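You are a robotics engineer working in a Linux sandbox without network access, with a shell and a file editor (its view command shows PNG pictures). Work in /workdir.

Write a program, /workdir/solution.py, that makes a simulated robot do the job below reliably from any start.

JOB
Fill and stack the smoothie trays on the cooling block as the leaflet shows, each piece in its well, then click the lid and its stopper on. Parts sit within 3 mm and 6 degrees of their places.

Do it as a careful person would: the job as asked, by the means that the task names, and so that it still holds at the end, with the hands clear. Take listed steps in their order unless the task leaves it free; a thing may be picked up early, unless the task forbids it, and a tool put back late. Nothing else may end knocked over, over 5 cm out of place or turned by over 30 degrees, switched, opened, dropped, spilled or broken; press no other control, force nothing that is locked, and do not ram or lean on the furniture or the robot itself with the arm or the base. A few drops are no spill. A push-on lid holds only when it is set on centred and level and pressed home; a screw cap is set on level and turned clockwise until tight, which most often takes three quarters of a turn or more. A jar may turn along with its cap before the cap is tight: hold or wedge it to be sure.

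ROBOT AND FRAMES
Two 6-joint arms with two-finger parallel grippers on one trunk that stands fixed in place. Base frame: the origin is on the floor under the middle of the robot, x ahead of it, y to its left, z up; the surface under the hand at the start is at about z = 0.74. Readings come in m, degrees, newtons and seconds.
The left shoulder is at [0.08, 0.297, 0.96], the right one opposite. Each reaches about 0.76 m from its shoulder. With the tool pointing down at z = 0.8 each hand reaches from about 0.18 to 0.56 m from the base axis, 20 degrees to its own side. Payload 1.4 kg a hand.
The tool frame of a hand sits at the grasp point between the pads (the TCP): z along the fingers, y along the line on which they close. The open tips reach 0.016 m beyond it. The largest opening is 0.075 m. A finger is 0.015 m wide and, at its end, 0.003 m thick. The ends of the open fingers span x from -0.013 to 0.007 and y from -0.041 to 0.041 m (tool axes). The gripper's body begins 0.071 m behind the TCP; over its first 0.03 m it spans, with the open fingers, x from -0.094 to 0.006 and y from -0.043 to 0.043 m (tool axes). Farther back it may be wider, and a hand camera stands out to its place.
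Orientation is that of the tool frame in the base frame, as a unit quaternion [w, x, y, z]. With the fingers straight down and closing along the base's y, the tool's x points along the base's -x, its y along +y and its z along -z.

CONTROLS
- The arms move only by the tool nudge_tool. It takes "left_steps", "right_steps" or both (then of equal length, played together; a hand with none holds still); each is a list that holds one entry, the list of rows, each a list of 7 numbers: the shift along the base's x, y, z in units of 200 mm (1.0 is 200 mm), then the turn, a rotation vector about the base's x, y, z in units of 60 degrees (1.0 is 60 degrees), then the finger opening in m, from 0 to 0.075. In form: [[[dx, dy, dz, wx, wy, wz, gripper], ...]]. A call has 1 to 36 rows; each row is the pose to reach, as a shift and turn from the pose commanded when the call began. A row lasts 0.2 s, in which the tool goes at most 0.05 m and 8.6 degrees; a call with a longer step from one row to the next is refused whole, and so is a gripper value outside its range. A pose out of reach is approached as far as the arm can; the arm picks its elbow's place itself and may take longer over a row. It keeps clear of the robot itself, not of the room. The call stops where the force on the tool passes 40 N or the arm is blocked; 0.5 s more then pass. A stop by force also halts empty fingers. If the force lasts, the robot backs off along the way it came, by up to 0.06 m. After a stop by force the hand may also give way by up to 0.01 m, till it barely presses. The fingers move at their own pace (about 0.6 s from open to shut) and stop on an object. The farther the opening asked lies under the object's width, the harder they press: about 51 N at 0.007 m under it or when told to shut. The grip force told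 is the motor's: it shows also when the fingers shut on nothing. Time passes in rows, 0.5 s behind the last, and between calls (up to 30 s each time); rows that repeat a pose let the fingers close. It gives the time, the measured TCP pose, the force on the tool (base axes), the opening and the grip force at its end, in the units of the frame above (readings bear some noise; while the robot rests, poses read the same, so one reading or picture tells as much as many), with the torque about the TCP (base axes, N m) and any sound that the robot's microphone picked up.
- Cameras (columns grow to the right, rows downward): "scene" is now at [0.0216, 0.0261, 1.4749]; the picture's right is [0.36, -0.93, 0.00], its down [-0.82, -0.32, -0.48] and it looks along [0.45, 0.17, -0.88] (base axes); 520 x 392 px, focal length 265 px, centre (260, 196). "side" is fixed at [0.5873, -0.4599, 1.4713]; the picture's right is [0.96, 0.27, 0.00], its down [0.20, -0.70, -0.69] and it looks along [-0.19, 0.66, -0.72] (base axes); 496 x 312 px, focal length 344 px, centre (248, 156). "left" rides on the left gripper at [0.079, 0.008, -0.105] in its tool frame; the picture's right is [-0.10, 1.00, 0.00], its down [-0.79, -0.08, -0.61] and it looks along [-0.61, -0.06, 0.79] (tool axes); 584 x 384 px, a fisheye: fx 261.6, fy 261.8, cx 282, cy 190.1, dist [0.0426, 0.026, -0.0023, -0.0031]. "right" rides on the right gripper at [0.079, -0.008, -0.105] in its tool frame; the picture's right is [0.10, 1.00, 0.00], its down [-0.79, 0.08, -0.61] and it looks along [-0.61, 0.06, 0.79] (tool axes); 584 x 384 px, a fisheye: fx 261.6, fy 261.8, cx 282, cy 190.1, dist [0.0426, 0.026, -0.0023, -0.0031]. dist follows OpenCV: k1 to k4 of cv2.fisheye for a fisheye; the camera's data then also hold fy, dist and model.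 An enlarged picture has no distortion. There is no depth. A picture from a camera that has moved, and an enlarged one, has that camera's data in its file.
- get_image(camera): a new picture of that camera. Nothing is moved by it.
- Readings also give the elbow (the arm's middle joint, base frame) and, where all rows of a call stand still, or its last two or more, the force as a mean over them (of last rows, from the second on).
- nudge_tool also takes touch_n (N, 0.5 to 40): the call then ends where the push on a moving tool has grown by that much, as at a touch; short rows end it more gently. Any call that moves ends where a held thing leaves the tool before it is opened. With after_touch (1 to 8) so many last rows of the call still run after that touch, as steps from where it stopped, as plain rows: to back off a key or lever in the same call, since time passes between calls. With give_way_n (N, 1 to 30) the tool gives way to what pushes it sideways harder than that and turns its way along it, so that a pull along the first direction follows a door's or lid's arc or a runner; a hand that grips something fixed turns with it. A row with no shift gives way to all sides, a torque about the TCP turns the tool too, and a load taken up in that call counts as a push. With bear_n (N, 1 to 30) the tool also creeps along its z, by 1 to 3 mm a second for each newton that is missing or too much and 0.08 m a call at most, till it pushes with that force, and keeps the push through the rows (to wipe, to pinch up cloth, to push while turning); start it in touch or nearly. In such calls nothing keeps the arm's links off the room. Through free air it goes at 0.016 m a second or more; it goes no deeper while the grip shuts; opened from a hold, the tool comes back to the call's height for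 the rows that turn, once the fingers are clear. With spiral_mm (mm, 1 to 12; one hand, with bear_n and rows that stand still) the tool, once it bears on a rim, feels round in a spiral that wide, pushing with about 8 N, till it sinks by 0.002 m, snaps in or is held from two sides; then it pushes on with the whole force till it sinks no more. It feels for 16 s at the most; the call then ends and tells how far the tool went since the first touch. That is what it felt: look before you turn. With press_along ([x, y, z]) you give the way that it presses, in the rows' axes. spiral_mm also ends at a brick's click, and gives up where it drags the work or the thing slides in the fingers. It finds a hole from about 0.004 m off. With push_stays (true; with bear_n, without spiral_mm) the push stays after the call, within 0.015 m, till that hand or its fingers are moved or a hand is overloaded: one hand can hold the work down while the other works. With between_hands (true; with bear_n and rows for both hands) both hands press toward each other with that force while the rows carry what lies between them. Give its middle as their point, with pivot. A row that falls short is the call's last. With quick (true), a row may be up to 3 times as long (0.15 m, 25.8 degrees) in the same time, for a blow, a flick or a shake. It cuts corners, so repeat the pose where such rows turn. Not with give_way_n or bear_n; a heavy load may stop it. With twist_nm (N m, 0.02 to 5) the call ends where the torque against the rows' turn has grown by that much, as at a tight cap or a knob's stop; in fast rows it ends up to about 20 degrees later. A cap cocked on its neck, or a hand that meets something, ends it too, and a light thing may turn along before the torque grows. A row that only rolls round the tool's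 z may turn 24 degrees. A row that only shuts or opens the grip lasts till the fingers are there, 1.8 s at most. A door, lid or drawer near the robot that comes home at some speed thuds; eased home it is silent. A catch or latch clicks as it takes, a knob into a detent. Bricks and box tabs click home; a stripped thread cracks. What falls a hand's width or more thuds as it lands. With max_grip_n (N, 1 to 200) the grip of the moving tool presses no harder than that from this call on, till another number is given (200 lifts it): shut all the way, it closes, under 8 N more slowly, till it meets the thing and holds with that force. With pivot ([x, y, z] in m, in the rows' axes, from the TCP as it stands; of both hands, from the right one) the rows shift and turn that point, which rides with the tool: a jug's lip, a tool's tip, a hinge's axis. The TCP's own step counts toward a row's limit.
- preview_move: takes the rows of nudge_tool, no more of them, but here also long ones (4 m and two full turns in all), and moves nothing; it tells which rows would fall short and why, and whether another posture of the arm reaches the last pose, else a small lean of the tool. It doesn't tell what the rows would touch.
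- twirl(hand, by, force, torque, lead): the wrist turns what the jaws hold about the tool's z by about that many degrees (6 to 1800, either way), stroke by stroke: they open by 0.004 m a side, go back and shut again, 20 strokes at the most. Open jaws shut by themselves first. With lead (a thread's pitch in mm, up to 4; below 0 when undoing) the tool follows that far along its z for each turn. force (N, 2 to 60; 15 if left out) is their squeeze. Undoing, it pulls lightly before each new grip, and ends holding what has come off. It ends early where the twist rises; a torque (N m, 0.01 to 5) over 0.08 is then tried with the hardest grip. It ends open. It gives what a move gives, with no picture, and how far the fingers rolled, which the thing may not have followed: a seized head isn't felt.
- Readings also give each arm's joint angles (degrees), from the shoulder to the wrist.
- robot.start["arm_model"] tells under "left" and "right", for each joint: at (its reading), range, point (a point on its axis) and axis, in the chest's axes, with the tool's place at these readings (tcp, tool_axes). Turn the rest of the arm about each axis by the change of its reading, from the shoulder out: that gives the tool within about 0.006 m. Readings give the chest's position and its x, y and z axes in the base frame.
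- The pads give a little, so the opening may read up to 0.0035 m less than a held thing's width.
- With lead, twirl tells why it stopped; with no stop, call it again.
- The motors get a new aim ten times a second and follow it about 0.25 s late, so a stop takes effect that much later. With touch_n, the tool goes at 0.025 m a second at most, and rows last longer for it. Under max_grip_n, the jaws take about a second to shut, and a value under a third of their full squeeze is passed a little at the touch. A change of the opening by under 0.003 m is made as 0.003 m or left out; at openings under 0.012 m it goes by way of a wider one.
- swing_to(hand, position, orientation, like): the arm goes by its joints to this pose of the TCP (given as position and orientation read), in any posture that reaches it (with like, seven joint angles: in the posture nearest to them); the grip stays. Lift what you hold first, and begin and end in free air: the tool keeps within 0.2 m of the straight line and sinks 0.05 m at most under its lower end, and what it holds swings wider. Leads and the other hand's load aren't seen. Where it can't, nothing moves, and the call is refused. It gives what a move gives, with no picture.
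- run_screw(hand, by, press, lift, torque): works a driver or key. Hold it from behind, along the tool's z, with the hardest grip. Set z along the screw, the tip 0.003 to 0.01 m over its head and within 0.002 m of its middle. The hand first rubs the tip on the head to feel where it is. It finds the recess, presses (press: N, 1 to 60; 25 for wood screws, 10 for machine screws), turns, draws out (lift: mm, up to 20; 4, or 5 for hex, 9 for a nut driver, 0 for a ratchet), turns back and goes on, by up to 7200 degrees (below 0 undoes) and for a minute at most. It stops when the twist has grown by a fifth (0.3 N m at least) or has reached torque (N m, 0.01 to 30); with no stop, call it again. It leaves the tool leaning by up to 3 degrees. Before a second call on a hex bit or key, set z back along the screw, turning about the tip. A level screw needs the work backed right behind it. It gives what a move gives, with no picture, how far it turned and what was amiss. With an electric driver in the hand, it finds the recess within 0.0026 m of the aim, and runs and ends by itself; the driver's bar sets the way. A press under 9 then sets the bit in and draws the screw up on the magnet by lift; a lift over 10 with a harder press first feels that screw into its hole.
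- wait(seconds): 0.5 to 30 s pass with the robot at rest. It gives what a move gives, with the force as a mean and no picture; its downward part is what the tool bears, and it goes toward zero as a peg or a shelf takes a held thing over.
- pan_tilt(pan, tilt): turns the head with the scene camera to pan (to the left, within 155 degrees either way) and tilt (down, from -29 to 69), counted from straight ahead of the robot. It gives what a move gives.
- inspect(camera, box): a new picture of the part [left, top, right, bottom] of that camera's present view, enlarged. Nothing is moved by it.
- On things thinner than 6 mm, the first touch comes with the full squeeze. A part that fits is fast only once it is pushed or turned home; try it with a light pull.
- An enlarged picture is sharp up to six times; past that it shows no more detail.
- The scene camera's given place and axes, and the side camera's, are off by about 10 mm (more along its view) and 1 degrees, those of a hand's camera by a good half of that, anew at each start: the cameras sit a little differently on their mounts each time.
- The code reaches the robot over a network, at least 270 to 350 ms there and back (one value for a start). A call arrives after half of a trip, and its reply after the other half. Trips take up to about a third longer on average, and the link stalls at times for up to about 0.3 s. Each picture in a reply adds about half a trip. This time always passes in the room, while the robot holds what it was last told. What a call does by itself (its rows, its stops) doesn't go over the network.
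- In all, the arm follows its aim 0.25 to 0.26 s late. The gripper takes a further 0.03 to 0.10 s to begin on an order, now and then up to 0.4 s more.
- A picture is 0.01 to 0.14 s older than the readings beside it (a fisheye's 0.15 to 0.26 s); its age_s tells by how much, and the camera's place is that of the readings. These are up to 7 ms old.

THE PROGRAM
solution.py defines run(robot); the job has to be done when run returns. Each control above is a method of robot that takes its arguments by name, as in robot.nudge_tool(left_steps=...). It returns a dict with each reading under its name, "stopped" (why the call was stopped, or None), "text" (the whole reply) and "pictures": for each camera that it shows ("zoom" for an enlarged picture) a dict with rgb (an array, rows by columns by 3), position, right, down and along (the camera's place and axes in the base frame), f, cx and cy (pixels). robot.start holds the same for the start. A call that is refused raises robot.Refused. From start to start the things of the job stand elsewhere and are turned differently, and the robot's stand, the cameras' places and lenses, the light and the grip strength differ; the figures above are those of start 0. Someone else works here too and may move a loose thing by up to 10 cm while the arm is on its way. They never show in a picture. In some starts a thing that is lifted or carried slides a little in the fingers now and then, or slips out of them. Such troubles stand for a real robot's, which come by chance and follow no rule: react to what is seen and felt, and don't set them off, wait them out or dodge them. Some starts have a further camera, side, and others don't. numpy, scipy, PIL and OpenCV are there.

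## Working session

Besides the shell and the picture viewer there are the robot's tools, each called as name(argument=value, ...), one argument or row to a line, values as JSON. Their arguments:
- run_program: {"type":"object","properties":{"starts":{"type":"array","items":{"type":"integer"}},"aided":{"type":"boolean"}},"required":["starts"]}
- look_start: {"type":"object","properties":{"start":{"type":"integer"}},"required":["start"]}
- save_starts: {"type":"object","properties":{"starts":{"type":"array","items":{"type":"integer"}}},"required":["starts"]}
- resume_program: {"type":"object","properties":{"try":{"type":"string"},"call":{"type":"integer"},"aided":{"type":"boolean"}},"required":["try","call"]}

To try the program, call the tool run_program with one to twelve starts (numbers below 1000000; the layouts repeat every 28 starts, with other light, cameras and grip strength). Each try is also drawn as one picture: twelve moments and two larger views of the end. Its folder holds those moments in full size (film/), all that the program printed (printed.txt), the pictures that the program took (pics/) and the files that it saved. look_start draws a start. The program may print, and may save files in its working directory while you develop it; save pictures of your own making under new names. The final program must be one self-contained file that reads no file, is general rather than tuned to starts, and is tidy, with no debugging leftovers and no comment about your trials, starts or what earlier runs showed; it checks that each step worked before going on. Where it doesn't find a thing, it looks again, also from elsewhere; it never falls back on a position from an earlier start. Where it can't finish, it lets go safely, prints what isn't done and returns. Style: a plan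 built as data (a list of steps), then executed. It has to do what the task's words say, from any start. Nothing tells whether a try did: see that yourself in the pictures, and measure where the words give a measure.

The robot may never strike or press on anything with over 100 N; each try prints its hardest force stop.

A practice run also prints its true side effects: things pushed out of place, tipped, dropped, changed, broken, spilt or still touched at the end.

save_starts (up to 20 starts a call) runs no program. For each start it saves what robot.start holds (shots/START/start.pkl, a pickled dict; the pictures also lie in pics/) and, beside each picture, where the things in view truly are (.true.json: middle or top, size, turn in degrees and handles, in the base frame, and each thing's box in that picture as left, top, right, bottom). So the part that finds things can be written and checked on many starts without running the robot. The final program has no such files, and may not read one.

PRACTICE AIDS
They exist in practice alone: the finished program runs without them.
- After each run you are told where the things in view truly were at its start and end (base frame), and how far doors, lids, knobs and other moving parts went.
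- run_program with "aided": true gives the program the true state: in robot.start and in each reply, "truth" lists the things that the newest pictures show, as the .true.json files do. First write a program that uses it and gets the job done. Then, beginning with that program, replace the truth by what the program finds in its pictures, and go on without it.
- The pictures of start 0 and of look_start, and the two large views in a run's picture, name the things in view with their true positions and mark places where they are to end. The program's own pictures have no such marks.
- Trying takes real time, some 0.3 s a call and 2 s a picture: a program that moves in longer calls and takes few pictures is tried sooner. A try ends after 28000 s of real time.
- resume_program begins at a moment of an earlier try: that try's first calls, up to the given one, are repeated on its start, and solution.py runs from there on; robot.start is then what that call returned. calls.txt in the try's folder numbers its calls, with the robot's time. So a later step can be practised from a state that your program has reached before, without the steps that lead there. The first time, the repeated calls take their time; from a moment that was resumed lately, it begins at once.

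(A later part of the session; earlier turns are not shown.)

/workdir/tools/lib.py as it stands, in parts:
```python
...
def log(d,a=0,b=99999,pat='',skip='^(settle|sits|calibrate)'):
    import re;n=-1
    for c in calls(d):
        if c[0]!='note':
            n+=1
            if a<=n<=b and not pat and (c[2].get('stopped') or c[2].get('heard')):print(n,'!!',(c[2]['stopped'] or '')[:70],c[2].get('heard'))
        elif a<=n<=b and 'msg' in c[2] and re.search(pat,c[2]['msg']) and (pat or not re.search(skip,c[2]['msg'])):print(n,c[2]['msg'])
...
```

run_program(
  starts=[438,439,440,441,444,446,449,455],
  aided=true,
)

```text
start 438: the program ran to its end; ended at 635 s after 324 calls; force stops 0; side effects: none; picture: runs/054_start438/film.png
truly, at the start (base frame, m): cooling block middle [0.396, 0.142, 0.755], turned -162.0 degrees; yellow freezer tray middle [0.618, 0.515, 0.766], turned 77.0 degrees; banana round middle [0.447, -0.215, 0.76], turned 49.0 degrees; banana round middle [0.379, -0.128, 0.76], turned 13.0 degrees; banana round middle [0.382, -0.071, 0.76], turned 11.0 degrees; large date middle [0.44, -0.14, 0.758], turned 68.0 degrees; large date middle [0.435, -0.073, 0.758], turned 0.0 degrees; green freezer tray middle [0.49, 0.332, 0.768], turned 0.0 degrees; banana round middle [0.382, -0.018, 0.76], turned 11.0 degrees; dried apricot middle [0.327, -0.13, 0.758], turned -10.0 degrees; banana round middle [0.326, -0.24, 0.76], turned -16.0 degrees; brazil nut middle [0.606, -0.271, 0.758], turned 15.0 degrees; brazil nut middle [0.508, -0.24, 0.758], turned -102.0 degrees; pink freezer tray middle [0.365, 0.52, 0.768], turned -90.0 degrees; dried apricot middle [0.275, -0.06, 0.753], turned 73.0 degrees; banana round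 middle [0.275, -0.177, 0.755], turned -6.0 degrees
truly, at the end (base frame, m): cooling block middle [0.395, 0.143, 0.755], turned -162.0 degrees; yellow freezer tray middle [0.395, 0.143, 0.783], turned 18.0 degrees; banana round middle [0.447, -0.215, 0.76], turned 49.0 degrees; banana round middle [0.379, -0.128, 0.76], turned 13.0 degrees; banana round middle [0.382, -0.071, 0.76], turned 11.0 degrees; large date middle [0.44, -0.14, 0.758], turned 68.0 degrees; large date middle [0.435, -0.073, 0.758], turned 0.0 degrees; green freezer tray middle [0.394, 0.142, 0.814], turned 17.0 degrees; banana round middle [0.382, -0.018, 0.76], turned 11.0 degrees; dried apricot middle [0.327, -0.13, 0.758], turned -10.0 degrees; banana round middle [0.326, -0.24, 0.76], turned -16.0 degrees; brazil nut middle [0.606, -0.271, 0.758], turned 15.0 degrees; brazil nut middle [0.508, -0.24, 0.758], turned -102.0 degrees; pink freezer tray middle [0.394, 0.141, 0.845], turned -163.0 degrees; dried apricot middle [0.275, -0.06, 0.753], turned 73.0 degrees; banana round middle [0.275, -0.177, 0.755], turned -6.0 degrees
cpu 20 prints 1 left 0

start 439: the program ran to its end; ended at 880 s after 443 calls; force stops 0; side effects: pack yellow on the floor; pack green on the floor; pack pink on the floor; picture: runs/054_start439/film.png
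truly, at the start (base frame, m): cooling block middle [0.43, 0.225, 0.755], turned 178.0 degrees; yellow freezer tray middle [0.652, 0.622, 0.768], turned -35.0 degrees; banana round middle [0.432, -0.087, 0.76], turned 10.0 degrees; banana round middle [0.379, -0.059, 0.76], turned -160.0 degrees; banana round middle [0.432, 0.028, 0.76], turned 11.0 degrees; large date middle [0.484, -0.03, 0.758], turned -8.0 degrees; large date middle [0.485, 0.027, 0.758], turned 0.0 degrees; green freezer tray middle [0.47, 0.41, 0.768], turned 25.0 degrees; banana round middle [0.432, 0.106, 0.76], turned 1.0 degrees; dried apricot middle [0.56, -0.116, 0.758], turned -136.0 degrees; banana round middle [0.376, -0.14, 0.76], turned -16.0 degrees; brazil nut middle [0.485, -0.14, 0.758], turned -1.0 degrees; brazil nut middle [0.5, -0.105, 0.758], turned -1.0 degrees; pink freezer tray middle [0.46, 0.647, 0.768], turned -89.0 degrees; dried apricot middle [0.374, 0.026, 0.758], turned -18.0 degrees; banana round middle [0.321, -0.041, 0.755], turned -124.0 degrees
truly, at the end (base frame, m): cooling block middle [0.43, 0.225, 0.755], turned 178.0 degrees; yellow freezer tray middle [0.184, 0.471, 0.018], turned -149.0 degrees; banana round middle [0.432, -0.087, 0.76], turned 10.0 degrees; banana round middle [0.379, -0.059, 0.76], turned -160.0 degrees; banana round middle [0.432, 0.028, 0.76], turned 11.0 degrees; large date middle [0.484, -0.03, 0.758], turned -8.0 degrees; large date middle [0.485, 0.027, 0.758], turned 0.0 degrees; green freezer tray middle [0.147, 0.748, 0.018], turned 2.0 degrees; banana round middle [0.432, 0.106, 0.76], turned 1.0 degrees; dried apricot middle [0.56, -0.116, 0.758], turned -136.0 degrees; banana round middle [0.376, -0.14, 0.76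], turned -16.0 degrees; brazil nut middle [0.485, -0.14, 0.758], turned -1.0 degrees; brazil nut middle [0.5, -0.105, 0.758], turned -1.0 degrees; pink freezer tray middle [0.105, 0.312, 0.018], turned 161.0 degrees; dried apricot middle [0.374, 0.026, 0.758], turned -18.0 degrees; banana round middle [0.321, -0.041, 0.755], turned -124.0 degrees
cpu 30 prints 15 left 2

start 440: the program ran to its end; ended at 541 s after 285 calls; force stops 0; side effects: none; picture: runs/054_start440/film.png
truly, at the start (base frame, m): cooling block middle [0.405, 0.185, 0.755], turned -88.0 degrees; yellow freezer tray middle [0.575, 0.572, 0.766], turned -105.0 degrees; banana round middle [0.332, -0.137, 0.76], turned 10.0 degrees; banana round middle [0.329, -0.079, 0.76], turned 13.0 degrees; banana round middle [0.332, -0.022, 0.76], turned 11.0 degrees; large date middle [0.384, -0.08, 0.758], turned -8.0 degrees; large date middle [0.385, -0.023, 0.758], turned 0.0 degrees; green freezer tray middle [0.44, 0.382, 0.768], turned 0.0 degrees; banana round middle [0.332, 0.032, 0.76], turned 11.0 degrees; dried apricot middle [0.277, -0.081, 0.758], turned -10.0 degrees; banana round middle [0.259, -0.146, 0.76], turned -145.0 degrees; brazil nut middle [0.385, -0.19, 0.758], turned -1.0 degrees; brazil nut middle [0.386, -0.138, 0.758], turned 1.0 degrees; pink freezer tray middle [0.297, 0.626, 0.768], turned -1.0 degrees; dried apricot middle [0.221, -0.024, 0.751], turned 62.0 degrees; banana round middle [0.223, -0.079, 0.755], turned 13.0 degrees
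truly, at the end (base frame, m): cooling block middle [0.404, 0.185, 0.755], turned -88.0 degrees; yellow freezer tray middle [0.404, 0.185, 0.783], turned -88.0 degrees; banana round middle [0.332, -0.137, 0.76], turned 10.0 degrees; banana round middle [0.329, -0.079, 0.76], turned 13.0 degrees; banana round middle [0.332, -0.022, 0.76], turned 11.0 degrees; large date middle [0.384, -0.08, 0.758], turned -8.0 degrees; large date middle [0.385, -0.023, 0.758], turned 0.0 degrees; green freezer tray middle [0.403, 0.186, 0.814], turned -88.0 degrees; banana round middle [0.332, 0.032, 0.76], turned 11.0 degrees; dried apricot middle [0.277, -0.081, 0.758], turned -10.0 degrees; banana round middle [0.259, -0.146, 0.76], turned -145.0 degrees; brazil nut middle [0.385, -0.19, 0.758], turned -1.0 degrees; brazil nut middle [0.386, -0.138, 0.758], turned 1.0 degrees; pink freezer tray middle [0.402, 0.187, 0.845], turned -88.0 degrees; dried apricot middle [0.221, -0.024, 0.751], turned 62.0 degrees; banana round middle [0.223, -0.079, 0.755], turned 13.0 degrees
cpu 19 prints 1 left 0

start 441: the program ran to its end; ended at 722 s after 367 calls; force stops 0; side effects: none; picture: runs/054_start441/film.png
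truly, at the start (base frame, m): cooling block middle [0.459, 0.183, 0.755], turned -88.0 degrees; yellow freezer tray middle [0.548, 0.569, 0.768], turned 66.0 degrees; banana round middle [0.348, -0.201, 0.76], turned 130.0 degrees; banana round middle [0.379, -0.078, 0.76], turned 13.0 degrees; banana round middle [0.431, -0.019, 0.76], turned 105.0 degrees; large date middle [0.447, -0.078, 0.758], turned -59.0 degrees; large date middle [0.263, -0.098, 0.749], turned 96.0 degrees; green freezer tray middle [0.488, 0.38, 0.768], turned 1.0 degrees; banana round middle [0.363, -0.005, 0.76], turned 68.0 degrees; dried apricot middle [0.327, -0.08, 0.758], turned -10.0 degrees; banana round middle [0.26, -0.198, 0.755], turned -101.0 degrees; brazil nut middle [0.435, -0.19, 0.758], turned -1.0 degrees; brazil nut middle [0.436, -0.138, 0.758], turned 1.0 degrees; pink freezer tray middle [0.361, 0.567, 0.768], turned -89.0 degrees; dried apricot middle [0.297, 0.015, 0.758], turned 154.0 degrees; banana round middle [0.326, -0.134, 0.76], turned -11.0 degrees
truly, at the end (base frame, m): cooling block middle [0.459, 0.183, 0.755], turned -88.0 degrees; yellow freezer tray middle [0.458, 0.183, 0.783], turned 92.0 degrees; banana round middle [0.348, -0.201, 0.76], turned 130.0 degrees; banana round middle [0.379, -0.078, 0.76], turned 13.0 degrees; banana round middle [0.431, -0.019, 0.76], turned 105.0 degrees; large date middle [0.447, -0.078, 0.758], turned -59.0 degrees; large date middle [0.263, -0.098, 0.749], turned 96.0 degrees; green freezer tray middle [0.457, 0.184, 0.814], turned -88.0 degrees; banana round middle [0.363, -0.005, 0.76], turned 68.0 degrees; dried apricot middle [0.327, -0.08, 0.758], turned -10.0 degrees; banana round middle [0.26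, -0.198, 0.755], turned -101.0 degrees; brazil nut middle [0.435, -0.19, 0.758], turned -1.0 degrees; brazil nut middle [0.436, -0.138, 0.758], turned 1.0 degrees; pink freezer tray middle [0.457, 0.184, 0.845], turned 92.0 degrees; dried apricot middle [0.297, 0.015, 0.758], turned 154.0 degrees; banana round middle [0.326, -0.134, 0.76], turned -11.0 degrees
cpu 23 prints 1 left 0

start 444: the program ran to its end; ended at 686 s after 332 calls; force stops 0; side effects: none; picture: runs/054_start444/film.png
truly, at the start (base frame, m): cooling block middle [0.391, 0.153, 0.755], turned 168.0 degrees; yellow freezer tray middle [0.525, 0.52, 0.768], turned -90.0 degrees; banana round middle [0.382, -0.187, 0.76], turned 10.0 degrees; banana round middle [0.379, -0.129, 0.76], turned 13.0 degrees; banana round middle [0.382, -0.072, 0.76], turned 11.0 degrees; large date middle [0.436, -0.049, 0.758], turned 141.0 degrees; large date middle [0.273, -0.074, 0.748], turned -99.0 degrees; green freezer tray middle [0.49, 0.332, 0.768], turned 0.0 degrees; banana round middle [0.272, -0.162, 0.755], turned 12.0 degrees; dried apricot middle [0.327, -0.131, 0.758], turned -10.0 degrees; banana round middle [0.437, -0.25, 0.76], turned -100.0 degrees; brazil nut middle [0.563, -0.257, 0.758], turned -132.0 degrees; brazil nut middle [0.447, 0.031, 0.751], turned 93.0 degrees; pink freezer tray middle [0.352, 0.546, 0.768], turned 177.0 degrees; dried apricot middle [0.324, -0.074, 0.758], turned -18.0 degrees; banana round middle [0.326, -0.184, 0.76], turned -11.0 degrees
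truly, at the end (base frame, m): cooling block middle [0.391, 0.153, 0.755], turned 168.0 degrees; yellow freezer tray middle [0.39, 0.152, 0.783], turned 168.0 degrees; banana round middle [0.383, -0.186, 0.76], turned 10.0 degrees; banana round middle [0.38, -0.128, 0.76], turned 13.0 degrees; banana round middle [0.383, -0.071, 0.76], turned 10.0 degrees; large date middle [0.438, -0.048, 0.758], turned 141.0 degrees; large date middle [0.273, -0.074, 0.748], turned -99.0 degrees; green freezer tray middle [0.39, 0.152, 0.814], turned -12.0 degrees; banana round middle [0.272, -0.162, 0.755], turned 12.0 degrees; dried apricot middle [0.329, -0.129, 0.758], turned -11.0 degrees; banana round middle [0.438, -0.249, 0.76], turned -101.0 degrees; brazil nut middle [0.564, -0.257, 0.758], turned -132.0 degrees; brazil nut middle [0.447, 0.032, 0.751], turned 93.0 degrees; pink freezer tray middle [0.389, 0.152, 0.845], turned 168.0 degrees; dried apricot middle [0.325, -0.073, 0.758], turned -18.0 degrees; banana round middle [0.327, -0.183, 0.76], turned -11.0 degrees
cpu 30 prints 1 left 0

start 446: the program ran to its end; ended at 701 s after 374 calls; force stops 0; side effects: none; picture: runs/054_start446/film.png
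truly, at the start (base frame, m): cooling block middle [0.443, 0.186, 0.755], turned -151.0 degrees; yellow freezer tray middle [0.539, 0.569, 0.768], turned 43.0 degrees; banana round middle [0.332, -0.137, 0.76], turned 10.0 degrees; banana round middle [0.329, -0.079, 0.76], turned 13.0 degrees; banana round middle [0.332, -0.022, 0.76], turned 11.0 degrees; large date middle [0.384, -0.08, 0.758], turned -8.0 degrees; large date middle [0.385, -0.023, 0.758], turned 0.0 degrees; green freezer tray middle [0.44, 0.382, 0.768], turned 0.0 degrees; banana round middle [0.332, 0.032, 0.76], turned 11.0 degrees; dried apricot middle [0.223, -0.147, 0.752], turned 93.0 degrees; banana round middle [0.213, -0.196, 0.755], turned 94.0 degrees; brazil nut middle [0.403, -0.192, 0.758], turned 38.0 degrees; brazil nut middle [0.576, -0.237, 0.749], turned 40.0 degrees; pink freezer tray middle [0.315, 0.57, 0.768], turned -90.0 degrees; dried apricot middle [0.274, -0.024, 0.758], turned -18.0 degrees; banana round middle [0.211, -0.08, 0.755], turned -114.0 degrees
truly, at the end (base frame, m): cooling block middle [0.443, 0.186, 0.755], turned -151.0 degrees; yellow freezer tray middle [0.442, 0.186, 0.783], turned 29.0 degrees; banana round middle [0.332, -0.137, 0.76], turned 10.0 degrees; banana round middle [0.329, -0.079, 0.76], turned 13.0 degrees; banana round middle [0.332, -0.022, 0.76], turned 11.0 degrees; large date middle [0.384, -0.08, 0.758], turned -8.0 degrees; large date middle [0.385, -0.023, 0.758], turned 0.0 degrees; green freezer tray middle [0.442, 0.187, 0.814], turned 29.0 degrees; banana round middle [0.332, 0.032, 0.76], turned 11.0 degrees; dried apricot middle [0.223, -0.147, 0.752], turned 93.0 degrees; banana round middle [0.213, -0.196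, 0.755], turned 94.0 degrees; brazil nut middle [0.403, -0.192, 0.758], turned 38.0 degrees; brazil nut middle [0.576, -0.237, 0.749], turned 40.0 degrees; pink freezer tray middle [0.442, 0.188, 0.845], turned -151.0 degrees; dried apricot middle [0.274, -0.024, 0.758], turned -18.0 degrees; banana round middle [0.211, -0.08, 0.755], turned -114.0 degrees
cpu 25 prints 1 left 0

start 449: the program ran to its end; ended at 579 s after 294 calls; force stops 0; side effects: none; picture: runs/054_start449/film.png
truly, at the start (base frame, m): cooling block middle [0.485, 0.276, 0.755], turned -94.0 degrees; yellow freezer tray middle [0.58, 0.669, 0.768], turned -119.0 degrees; banana round middle [0.382, -0.036, 0.76], turned 10.0 degrees; banana round middle [0.436, -0.035, 0.76], turned -153.0 degrees; banana round middle [0.343, 0.076, 0.76], turned 33.0 degrees; large date middle [0.434, 0.02, 0.758], turned -8.0 degrees; large date middle [0.435, 0.077, 0.758], turned 0.0 degrees; green freezer tray middle [0.484, 0.479, 0.768], turned 2.0 degrees; banana round middle [0.382, 0.132, 0.76], turned 11.0 degrees; dried apricot middle [0.35, 0.023, 0.758], turned 163.0 degrees; banana round middle [0.326, -0.09, 0.76], turned -16.0 degrees; brazil nut middle [0.435, -0.09, 0.758], turned -1.0 degrees; brazil nut middle [0.618, -0.125, 0.754], turned 131.0 degrees; pink freezer tray middle [0.351, 0.704, 0.768], turned -78.0 degrees; dried apricot middle [0.276, 0.079, 0.753], turned 5.0 degrees; banana round middle [0.326, -0.034, 0.76], turned -11.0 degrees
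truly, at the end (base frame, m): cooling block middle [0.485, 0.276, 0.755], turned -94.0 degrees; yellow freezer tray middle [0.486, 0.276, 0.783], turned -94.0 degrees; banana round middle [0.382, -0.036, 0.76], turned 10.0 degrees; banana round middle [0.436, -0.035, 0.76], turned -153.0 degrees; banana round middle [0.343, 0.076, 0.76], turned 33.0 degrees; large date middle [0.434, 0.02, 0.758], turned -8.0 degrees; large date middle [0.435, 0.077, 0.758], turned 0.0 degrees; green freezer tray middle [0.486, 0.277, 0.814], turned -94.0 degrees; banana round middle [0.382, 0.132, 0.76], turned 11.0 degrees; dried apricot middle [0.35, 0.023, 0.758], turned 163.0 degrees; banana round middle [0.326, -0.09, 0.76], turned -16.0 degrees; brazil nut middle [0.435, -0.09, 0.758], turned -1.0 degrees; brazil nut middle [0.618, -0.125, 0.754], turned 132.0 degrees; pink freezer tray middle [0.487, 0.278, 0.845], turned -94.0 degrees; dried apricot middle [0.276, 0.079, 0.753], turned 5.0 degrees; banana round middle [0.326, -0.034, 0.76], turned -11.0 degrees
cpu 21 prints 1 left 0

start 455: the program ran to its end; ended at 1088 s after 568 calls; force stops 0; side effects: none; picture: runs/054_start455/film.png
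truly, at the start (base frame, m): cooling block middle [0.534, 0.237, 0.755], turned -83.0 degrees; yellow freezer tray middle [0.616, 0.614, 0.768], turned 155.0 degrees; banana round middle [0.432, -0.087, 0.76], turned 10.0 degrees; banana round middle [0.455, -0.031, 0.76], turned 54.0 degrees; banana round middle [0.432, 0.028, 0.76], turned 11.0 degrees; large date middle [0.361, 0.033, 0.758], turned 25.0 degrees; large date middle [0.641, -0.165, 0.758], turned 102.0 degrees; green freezer tray middle [0.54, 0.432, 0.768], turned 0.0 degrees; banana round middle [0.428, 0.114, 0.76], turned -84.0 degrees; dried apricot middle [0.377, -0.031, 0.758], turned -10.0 degrees; banana round middle [0.376, -0.14, 0.76], turned -16.0 degrees; brazil nut middle [0.557, -0.121, 0.758], turned -97.0 degrees; brazil nut middle [0.319, -0.144, 0.749], turned -60.0 degrees; pink freezer tray middle [0.415, 0.62, 0.768], turned -90.0 degrees; dried apricot middle [0.504, -0.147, 0.758], turned -133.0 degrees; banana round middle [0.5, 0.023, 0.76], turned 89.0 degrees
truly, at the end (base frame, m): cooling block middle [0.532, 0.237, 0.755], turned -82.0 degrees; yellow freezer tray middle [0.531, 0.238, 0.783], turned 98.0 degrees; banana round middle [0.432, -0.087, 0.76], turned 10.0 degrees; banana round middle [0.455, -0.031, 0.76], turned 54.0 degrees; banana round middle [0.432, 0.029, 0.76], turned 11.0 degrees; large date middle [0.361, 0.033, 0.758], turned 25.0 degrees; large date middle [0.641, -0.165, 0.758], turned 102.0 degrees; green freezer tray middle [0.531, 0.238, 0.814], turned -82.0 degrees; banana round middle [0.428, 0.114, 0.76], turned -84.0 degrees; dried apricot middle [0.378, -0.031, 0.758], turned -10.0 degrees; banana round middle [0.376, -0.14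, 0.76], turned -16.0 degrees; brazil nut middle [0.557, -0.121, 0.758], turned -97.0 degrees; brazil nut middle [0.319, -0.144, 0.749], turned -60.0 degrees; pink freezer tray middle [0.53, 0.239, 0.845], turned -83.0 degrees; dried apricot middle [0.504, -0.147, 0.758], turned -133.0 degrees; banana round middle [0.5, 0.023, 0.76], turned 89.0 degrees
cpu 35 prints 2 left 0
```

```bash
cd /workdir; ls -la runs/054_start439 | head; tools/r <<'E'
from t19 import *
log('054_start439',60,330)
E
```

```text
total 63472
drwxr-xr-x   4 agent agent     4096 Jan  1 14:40 .
drwxr-xr-x 208 agent agent    12288 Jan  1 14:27 ..
-rw-r--r--   1 agent agent 63640529 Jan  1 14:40 calls.pkl
-rw-r--r--   1 agent agent     9423 Jan  1  1970 calls.txt
drwxr-xr-x   2 agent agent     4096 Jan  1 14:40 film
-rw-r--r--   1 agent agent  1176462 Jan  1  1970 film.png
drwxr-xr-x   2 agent agent    16384 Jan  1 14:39 pics
-rw-r--r--   1 agent agent       24 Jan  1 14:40 printed.txt
-rw-r--r--   1 agent agent   113827 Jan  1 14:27 solution.py
64 survey b ban6 apr3 dat4 nut2 sto1 yel1 gre1 pin1 blo1 lid1 hol1
72 survey b ban6 apr3 dat4 nut2 sto1 yel1 gre1 pin1 blo1 lid1 hol1
72 === yellow tray on the block
72 choose left yellow tray at [653.3 622.1 785.9] yaw 145 tilt 0.1 cost 6.6 w 0.003 lean 38 on 3.2
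75 sight yellow sup 0.59 d [0.6 1.1 1.4 -0.1 -0.1 -0.0]
75 approach left yellow tray at [653.9 623.2 787.3] yaw 144 tilt 0.2 cost 6.6 w 0.003 lean 38 on 3.2
81 shut gap 2.4 force 57.7
83 check_hold yellow sup 0.51 d [2.2 0.3 -1.4 -0.6 -0.3 -0.3]
85 carried to [430.1 225.3 800.6] yaw -2 tilt 0.2 lean 37
86 check_hold yellow sup 0.49 d [-1.9 -1.1 2.5 0.3 -0.4 0.5]
87 watch_hold yellow sup 0.77 d [2.0 0.4 0.7 -0.0 -0.2 0.1]
87 nest blue sup 0.72 d [-0.1 -0.1 0.0 0.0 0.0 0.0]
91 lowered h 10.0 miss 1.6 off [2.1 0.9 12.1 -0.1 1.3 -0.4]
92 check_hold yellow sup 0.37 d [-0.3 -1.5 0.6 0.5 1.0 -0.3]
93 watch_hold yellow sup 0.79 d [2.4 0.4 0.3 -1.1 -0.8 0.1]
97 lowered h 1.0 miss 2.3 off [2.6 0.7 1.7 -0.1 0.5 0.0]
98 lowered h 1.0 miss 2.0 off [-0.1 -0.8 0.9 -0.1 -0.2 -0.5]
99 push [1.6 1.6 -0.0] moved [2.4 1.9 -0.2 0.5 -0.5 -0.1]
100 push [1.0 1.0 -6.0] moved [-0.2 2.0 -3.3 1.9 -0.5 0.6]
101 push [0.0 0.0 0.0] moved [-0.1 -2.0 1.5 -0.1 -0.3 -0.1]
104 lowered h 1.0 miss 0.3 off [0.3 -0.0 1.1 -0.1 0.1 -0.1]
111 nested True yellow tray d [0.5 0.5 0.2 0.0 -0.1 -0.1]
115 survey b/y ban6 apr3 dat4 nut2 sto1 yel1 gre1 pin1 lid1 hol1
115 === green tray on the yellow tray
115 choose left green tray at [470.5 410.4 785.8] yaw 25 tilt 0.1 cost 0.6 w 0.003 lean 8 on 0.2
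118 sight green sup 0.70 d [0.3 0.9 0.9 -0.1 -0.2 0.1]
118 approach left green tray at [470.8 411.3 786.7] yaw 25 tilt 0.2 cost 0.7 w 0.003 lean 8 on 0.2
124 shut gap 2.6 force 57.5
126 check_hold green sup 0.62 d [-0.5 -0.1 -0.1 0.1 0.1 -0.1]
128 carried to [430.5 225.6 832.0] yaw -2 tilt 0.1 lean 8
129 check_hold green sup 0.60 d [-0.1 0.0 0.1 0.0 0.0 -0.0]
130 watch_hold green sup 0.73 d [0.5 -2.0 0.5 0.3 -0.0 -0.1]
130 nest yellow sup 0.67 d [-0.0 0.1 0.0 -0.0 -0.0 -0.0]
133 lowered h 10.0 miss 2.0 off [-0.4 1.8 9.2 0.3 0.4 0.2]
134 check_hold green sup 0.56 d [0.6 1.9 0.3 0.1 0.1 -0.1]
135 watch_hold green sup 0.73 d [0.3 -0.0 -0.4 0.4 0.1 0.0]
139 lowered h 1.0 miss 0.6 off [-0.8 0.4 1.5 0.0 -0.4 -0.1]
140 lowered h 1.0 miss 0.7 off [-0.1 -0.3 0.9 0.2 0.2 -0.3]
141 push [-1.5 1.7 0.0] moved [-2.8 2.4 0.8 0.6 0.6 -0.1]
142 push [-1.0 1.0 -6.0] moved [-0.9 0.5 -3.7 0.9 0.7 0.5]
143 push [0.0 0.0 0.0] moved [1.5 -1.0 0.3 0.1 -0.3 -0.2]
144 push [-1.6 -1.6 0.0] moved [-0.7 -0.4 0.4 -0.1 0.2 -0.0]
145 push [0.0 0.0 0.0] moved [0.9 -0.0 -0.0 -0.0 -0.2 -0.0]
151 nested True green tray d [-1.8 0.9 -0.4 0.0 -0.0 -0.1]
155 survey b/y/g ban6 apr3 dat4 nut2 sto1 gre1 pin1 lid1 hol1
155 === pink tray on the green tray
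155 choose left pink tray at [453.0 646.3 786.1] yaw 87 tilt 0.1 cost 1.0 w 0.003 lean 8 on 0.2
158 sight pink sup 0.74 d [0.9 1.3 1.1 0.1 -0.2 -0.0]
158 approach left pink tray at [453.9 647.6 787.2] yaw 87 tilt 0.2 cost 1.1 w 0.003 lean 8 on 0.2
165 shut gap 2.6 force 58.0
167 check_hold pink sup 0.67 d [0.2 0.1 0.3 0.1 0.4 -0.2]
169 carried to [428.5 226.3 863.0] yaw -2 tilt 0.1 lean 8
170 check_hold pink sup 0.64 d [-0.2 -0.2 0.3 0.1 0.1 0.1]
171 watch_hold pink sup 0.74 d [0.0 -0.0 -0.2 0.4 0.1 -0.0]
171 nest green sup 0.53 d [0.0 -0.0 -0.0 -0.0 -0.0 -0.0]
175 lowered h 10.0 miss 2.5 off [-1.3 1.8 8.9 0.2 0.4 0.2]
176 check_hold pink sup 0.64 d [-0.0 0.0 -0.2 0.3 -0.1 -0.1]
177 watch_hold pink sup 0.75 d [0.1 0.0 -0.5 0.4 0.1 -0.0]
181 lowered h 1.0 miss 0.7 off [-1.0 -0.0 1.3 0.2 -0.5 -0.1]
182 lowered h 1.0 miss 1.1 off [-0.8 -0.6 -0.8 0.3 0.2 -0.2]
183 push [-1.5 1.7 0.0] moved [-0.9 2.1 0.1 0.6 0.2 0.1]
184 push [-1.0 1.0 -6.0] moved [-0.3 0.3 -1.6 1.1 0.7 0.1]
185 push [0.0 0.0 0.0] moved [1.4 -0.7 0.9 -0.0 0.0 -0.0]
186 lowered h 1.0 miss 0.5 off [-0.2 0.2 0.5 -0.0 -0.1 0.1]
191 nested True pink tray d [-0.3 1.1 -0.3 0.1 -0.1 0.1]
195 survey b/y/g/p ban6 apr3 dat4 nut2 sto1 pin1 lid1 hol1
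195 === lid on the pink tray
195 choose left lid at [589.2 9.8 756.9] yaw 90 tilt 0.2 cost 6.9 w 0.038 lean 30 on 4.2
198 sight grey sup 0.90 d [0.6 1.3 -1.4 0.1 0.5 0.3]
198 approach left lid at [589.8 11.1 755.5] yaw 90 tilt 0.3 cost 7.1 w 0.038 lean 30 on 4.2
204 shut gap 37.1 force 39.9
206 check_hold grey sup 0.74 d [-1.5 -0.2 0.2 0.0 -0.5 0.2]
207 !! stopped in row 9 (left hand): the held thing left the tool; the comman thud
207 PRINT lid on the pink tray: the left arm did not get there: stopped in row 9 (left hand): the held thing left the tool; the commanded pose is now the measured one
218 survey b/y/g/p ban6 apr3 dat4 nut2 sto1 pin1 lid1 hol1
218 === lid on the pink tray
218 choose left lid at [554.8 71.2 768.0] yaw 121 tilt 8.4 cost 21.9 w 0.038 lean 15 on 1.9
221 sight grey sup 0.84 d [3.3 0.1 -1.9 -0.5 0.2 -0.0]
221 approach left lid at [558.1 71.3 766.1] yaw 121 tilt 8.8 cost 22.2 w 0.038 lean 15 on 1.9
231 shut gap 37.1 force 40.2
233 check_hold grey sup 0.74 d [-1.5 -0.1 -1.1 0.1 0.1 0.6]
234 !!  thud, thud
235 carried to [428.1 227.3 866.8] yaw 178 tilt 0.1 lean 23
236 check_hold grey sup 0.71 d [-0.1 0.2 0.4 -0.2 0.1 0.4]
237 watch_hold grey sup 0.49 d [1.2 -1.0 -0.7 0.9 -0.9 -0.1]
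237 nest pink sup 0.01 d [-0.1 -0.2 -0.0 0.0 0.0 -0.0]
237 PRINT lid on the pink tray: the pink tray is no longer where it was
240 survey b/y/g/p ban6 apr3 dat4 nut2 sto1 pin1 hol1
240 === lid on the pink tray
242 carried to [428.1 227.3 866.8] yaw 178 tilt 0.1 lean 21
243 check_hold grey sup 0.69 d [-0.5 1.6 -0.7 -0.3 1.3 0.0]
244 watch_hold grey sup 0.47 d [-0.9 -1.2 1.4 0.2 -0.5 0.2]
244 nest pink sup 0.01 d [0.1 0.4 0.0 -0.0 -0.0 0.0]
244 PRINT lid on the pink tray: the pink tray is no longer where it was
247 survey b/y/g/p ban6 apr3 dat4 nut2 sto1 pin1 hol1
247 === lid on the pink tray
249 carried to [428.1 227.3 866.8] yaw 178 tilt 0.1 lean 22
250 check_hold grey sup 0.70 d [-0.9 -0.2 1.9 -0.2 0.5 0.3]
251 watch_hold grey sup 0.53 d [-0.4 -1.1 0.5 0.7 -0.6 -0.4]
251 nest pink sup 0.01 d [0.4 -0.8 0.0 0.0 -0.0 0.0]
251 PRINT lid on the pink tray: the pink tray is no longer where it was
254 survey b/y/g/p ban6 apr3 dat4 nut2 sto1 pin1 hol1
254 === lid on the pink tray
256 carried to [558.1 71.3 766.1] yaw 121 tilt 8.8 lean 15
257 check_hold grey sup 0.72 d [-0.6 0.0 0.6 -0.3 0.9 -0.2]
261 lowered h 2.0 miss 1.7 off [0.6 -1.5 1.8 0.0 -0.1 -0.2]
270 survey b/y/g/p ban6 apr3 dat4 nut2 sto1 pin1 lid1 hol1
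270 === lid on the pink tray
270 choose left lid at [554.8 69.0 768.5] yaw 120 tilt 8.5 cost 25.7 w 0.038 lean 15 on 1.9
273 sight grey sup 0.85 d [3.5 0.1 -1.9 -0.4 0.1 0.0]
273 approach left lid at [558.3 69.1 766.6] yaw 120 tilt 8.8 cost 23.8 w 0.038 lean 15 on 1.9
279 shut gap 37.1 force 40.5
281 check_hold grey sup 0.75 d [0.4 -0.1 0.9 0.1 -0.1 0.6]
283 carried to [428.4 226.5 866.7] yaw 178 tilt 0.1 lean 22
284 check_hold grey sup 0.71 d [-0.3 0.2 0.2 -0.0 0.0 -0.1]
285 watch_hold grey sup 0.44 d [-1.2 -1.5 2.2 -0.1 -0.4 0.2]
285 nest pink sup 0.01 d [-0.2 -0.1 -0.0 -0.0 -0.0 0.0]
285 PRINT lid on the pink tray: the pink tray is no longer where it was
288 survey b/y/g/p ban6 apr3 dat4 nut2 sto1 pin1 hol1
288 === lid on the pink tray
290 carried to [428.4 226.5 866.7] yaw 178 tilt 0.1 lean 22
291 check_hold grey sup 0.71 d [-1.0 -0.3 2.7 -0.3 0.1 0.3]
292 watch_hold grey sup 0.46 d [-1.4 -1.1 1.7 0.2 -0.5 0.1]
292 nest pink sup 0.01 d [0.1 -0.2 -0.0 -0.0 0.0 -0.1]
292 PRINT lid on the pink tray: the pink tray is no longer where it was
295 survey b/y/g/p ban6 apr3 dat4 nut2 sto1 pin1 hol1
295 === lid on the pink tray
297 carried to [428.4 226.5 866.7] yaw 178 tilt 0.1 lean 22
298 check_hold grey sup 0.71 d [-0.9 -0.6 2.2 -0.2 0.3 0.2]
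299 watch_hold grey sup 0.49 d [-0.0 -1.1 0.4 0.7 -0.6 -0.3]
299 nest pink sup 0.01 d [-0.2 -0.4 -0.0 -0.0 -0.0 0.1]
299 PRINT lid on the pink tray: the pink tray is no longer where it was
302 survey b/y/g/p ban6 apr3 dat4 nut2 sto1 pin1 hol1
302 === lid on the pink tray
303 carried to [558.3 69.1 766.6] yaw 120 tilt 8.8 lean 14
304 check_hold grey sup 0.72 d [-0.5 0.3 0.8 0.0 -0.3 0.3]
308 lowered h 2.0 miss 3.9 off [-3.3 1.8 0.2 0.5 0.9 0.1]
317 survey b/y/g/p ban6 apr3 dat4 nut2 sto1 pin1 lid1 hol1
317 === lid on the pink tray
317 choose left lid at [552.4 71.1 768.3] yaw 120 tilt 8.5 cost 28.9 w 0.038 lean 15 on 1.9
320 sight grey sup 0.85 d [3.5 -0.6 -1.3 -0.6 0.1 -0.1]
320 approach left lid at [555.9 70.6 767.0] yaw 120 tilt 8.9 cost 25.0 w 0.038 lean 15 on 1.9
```

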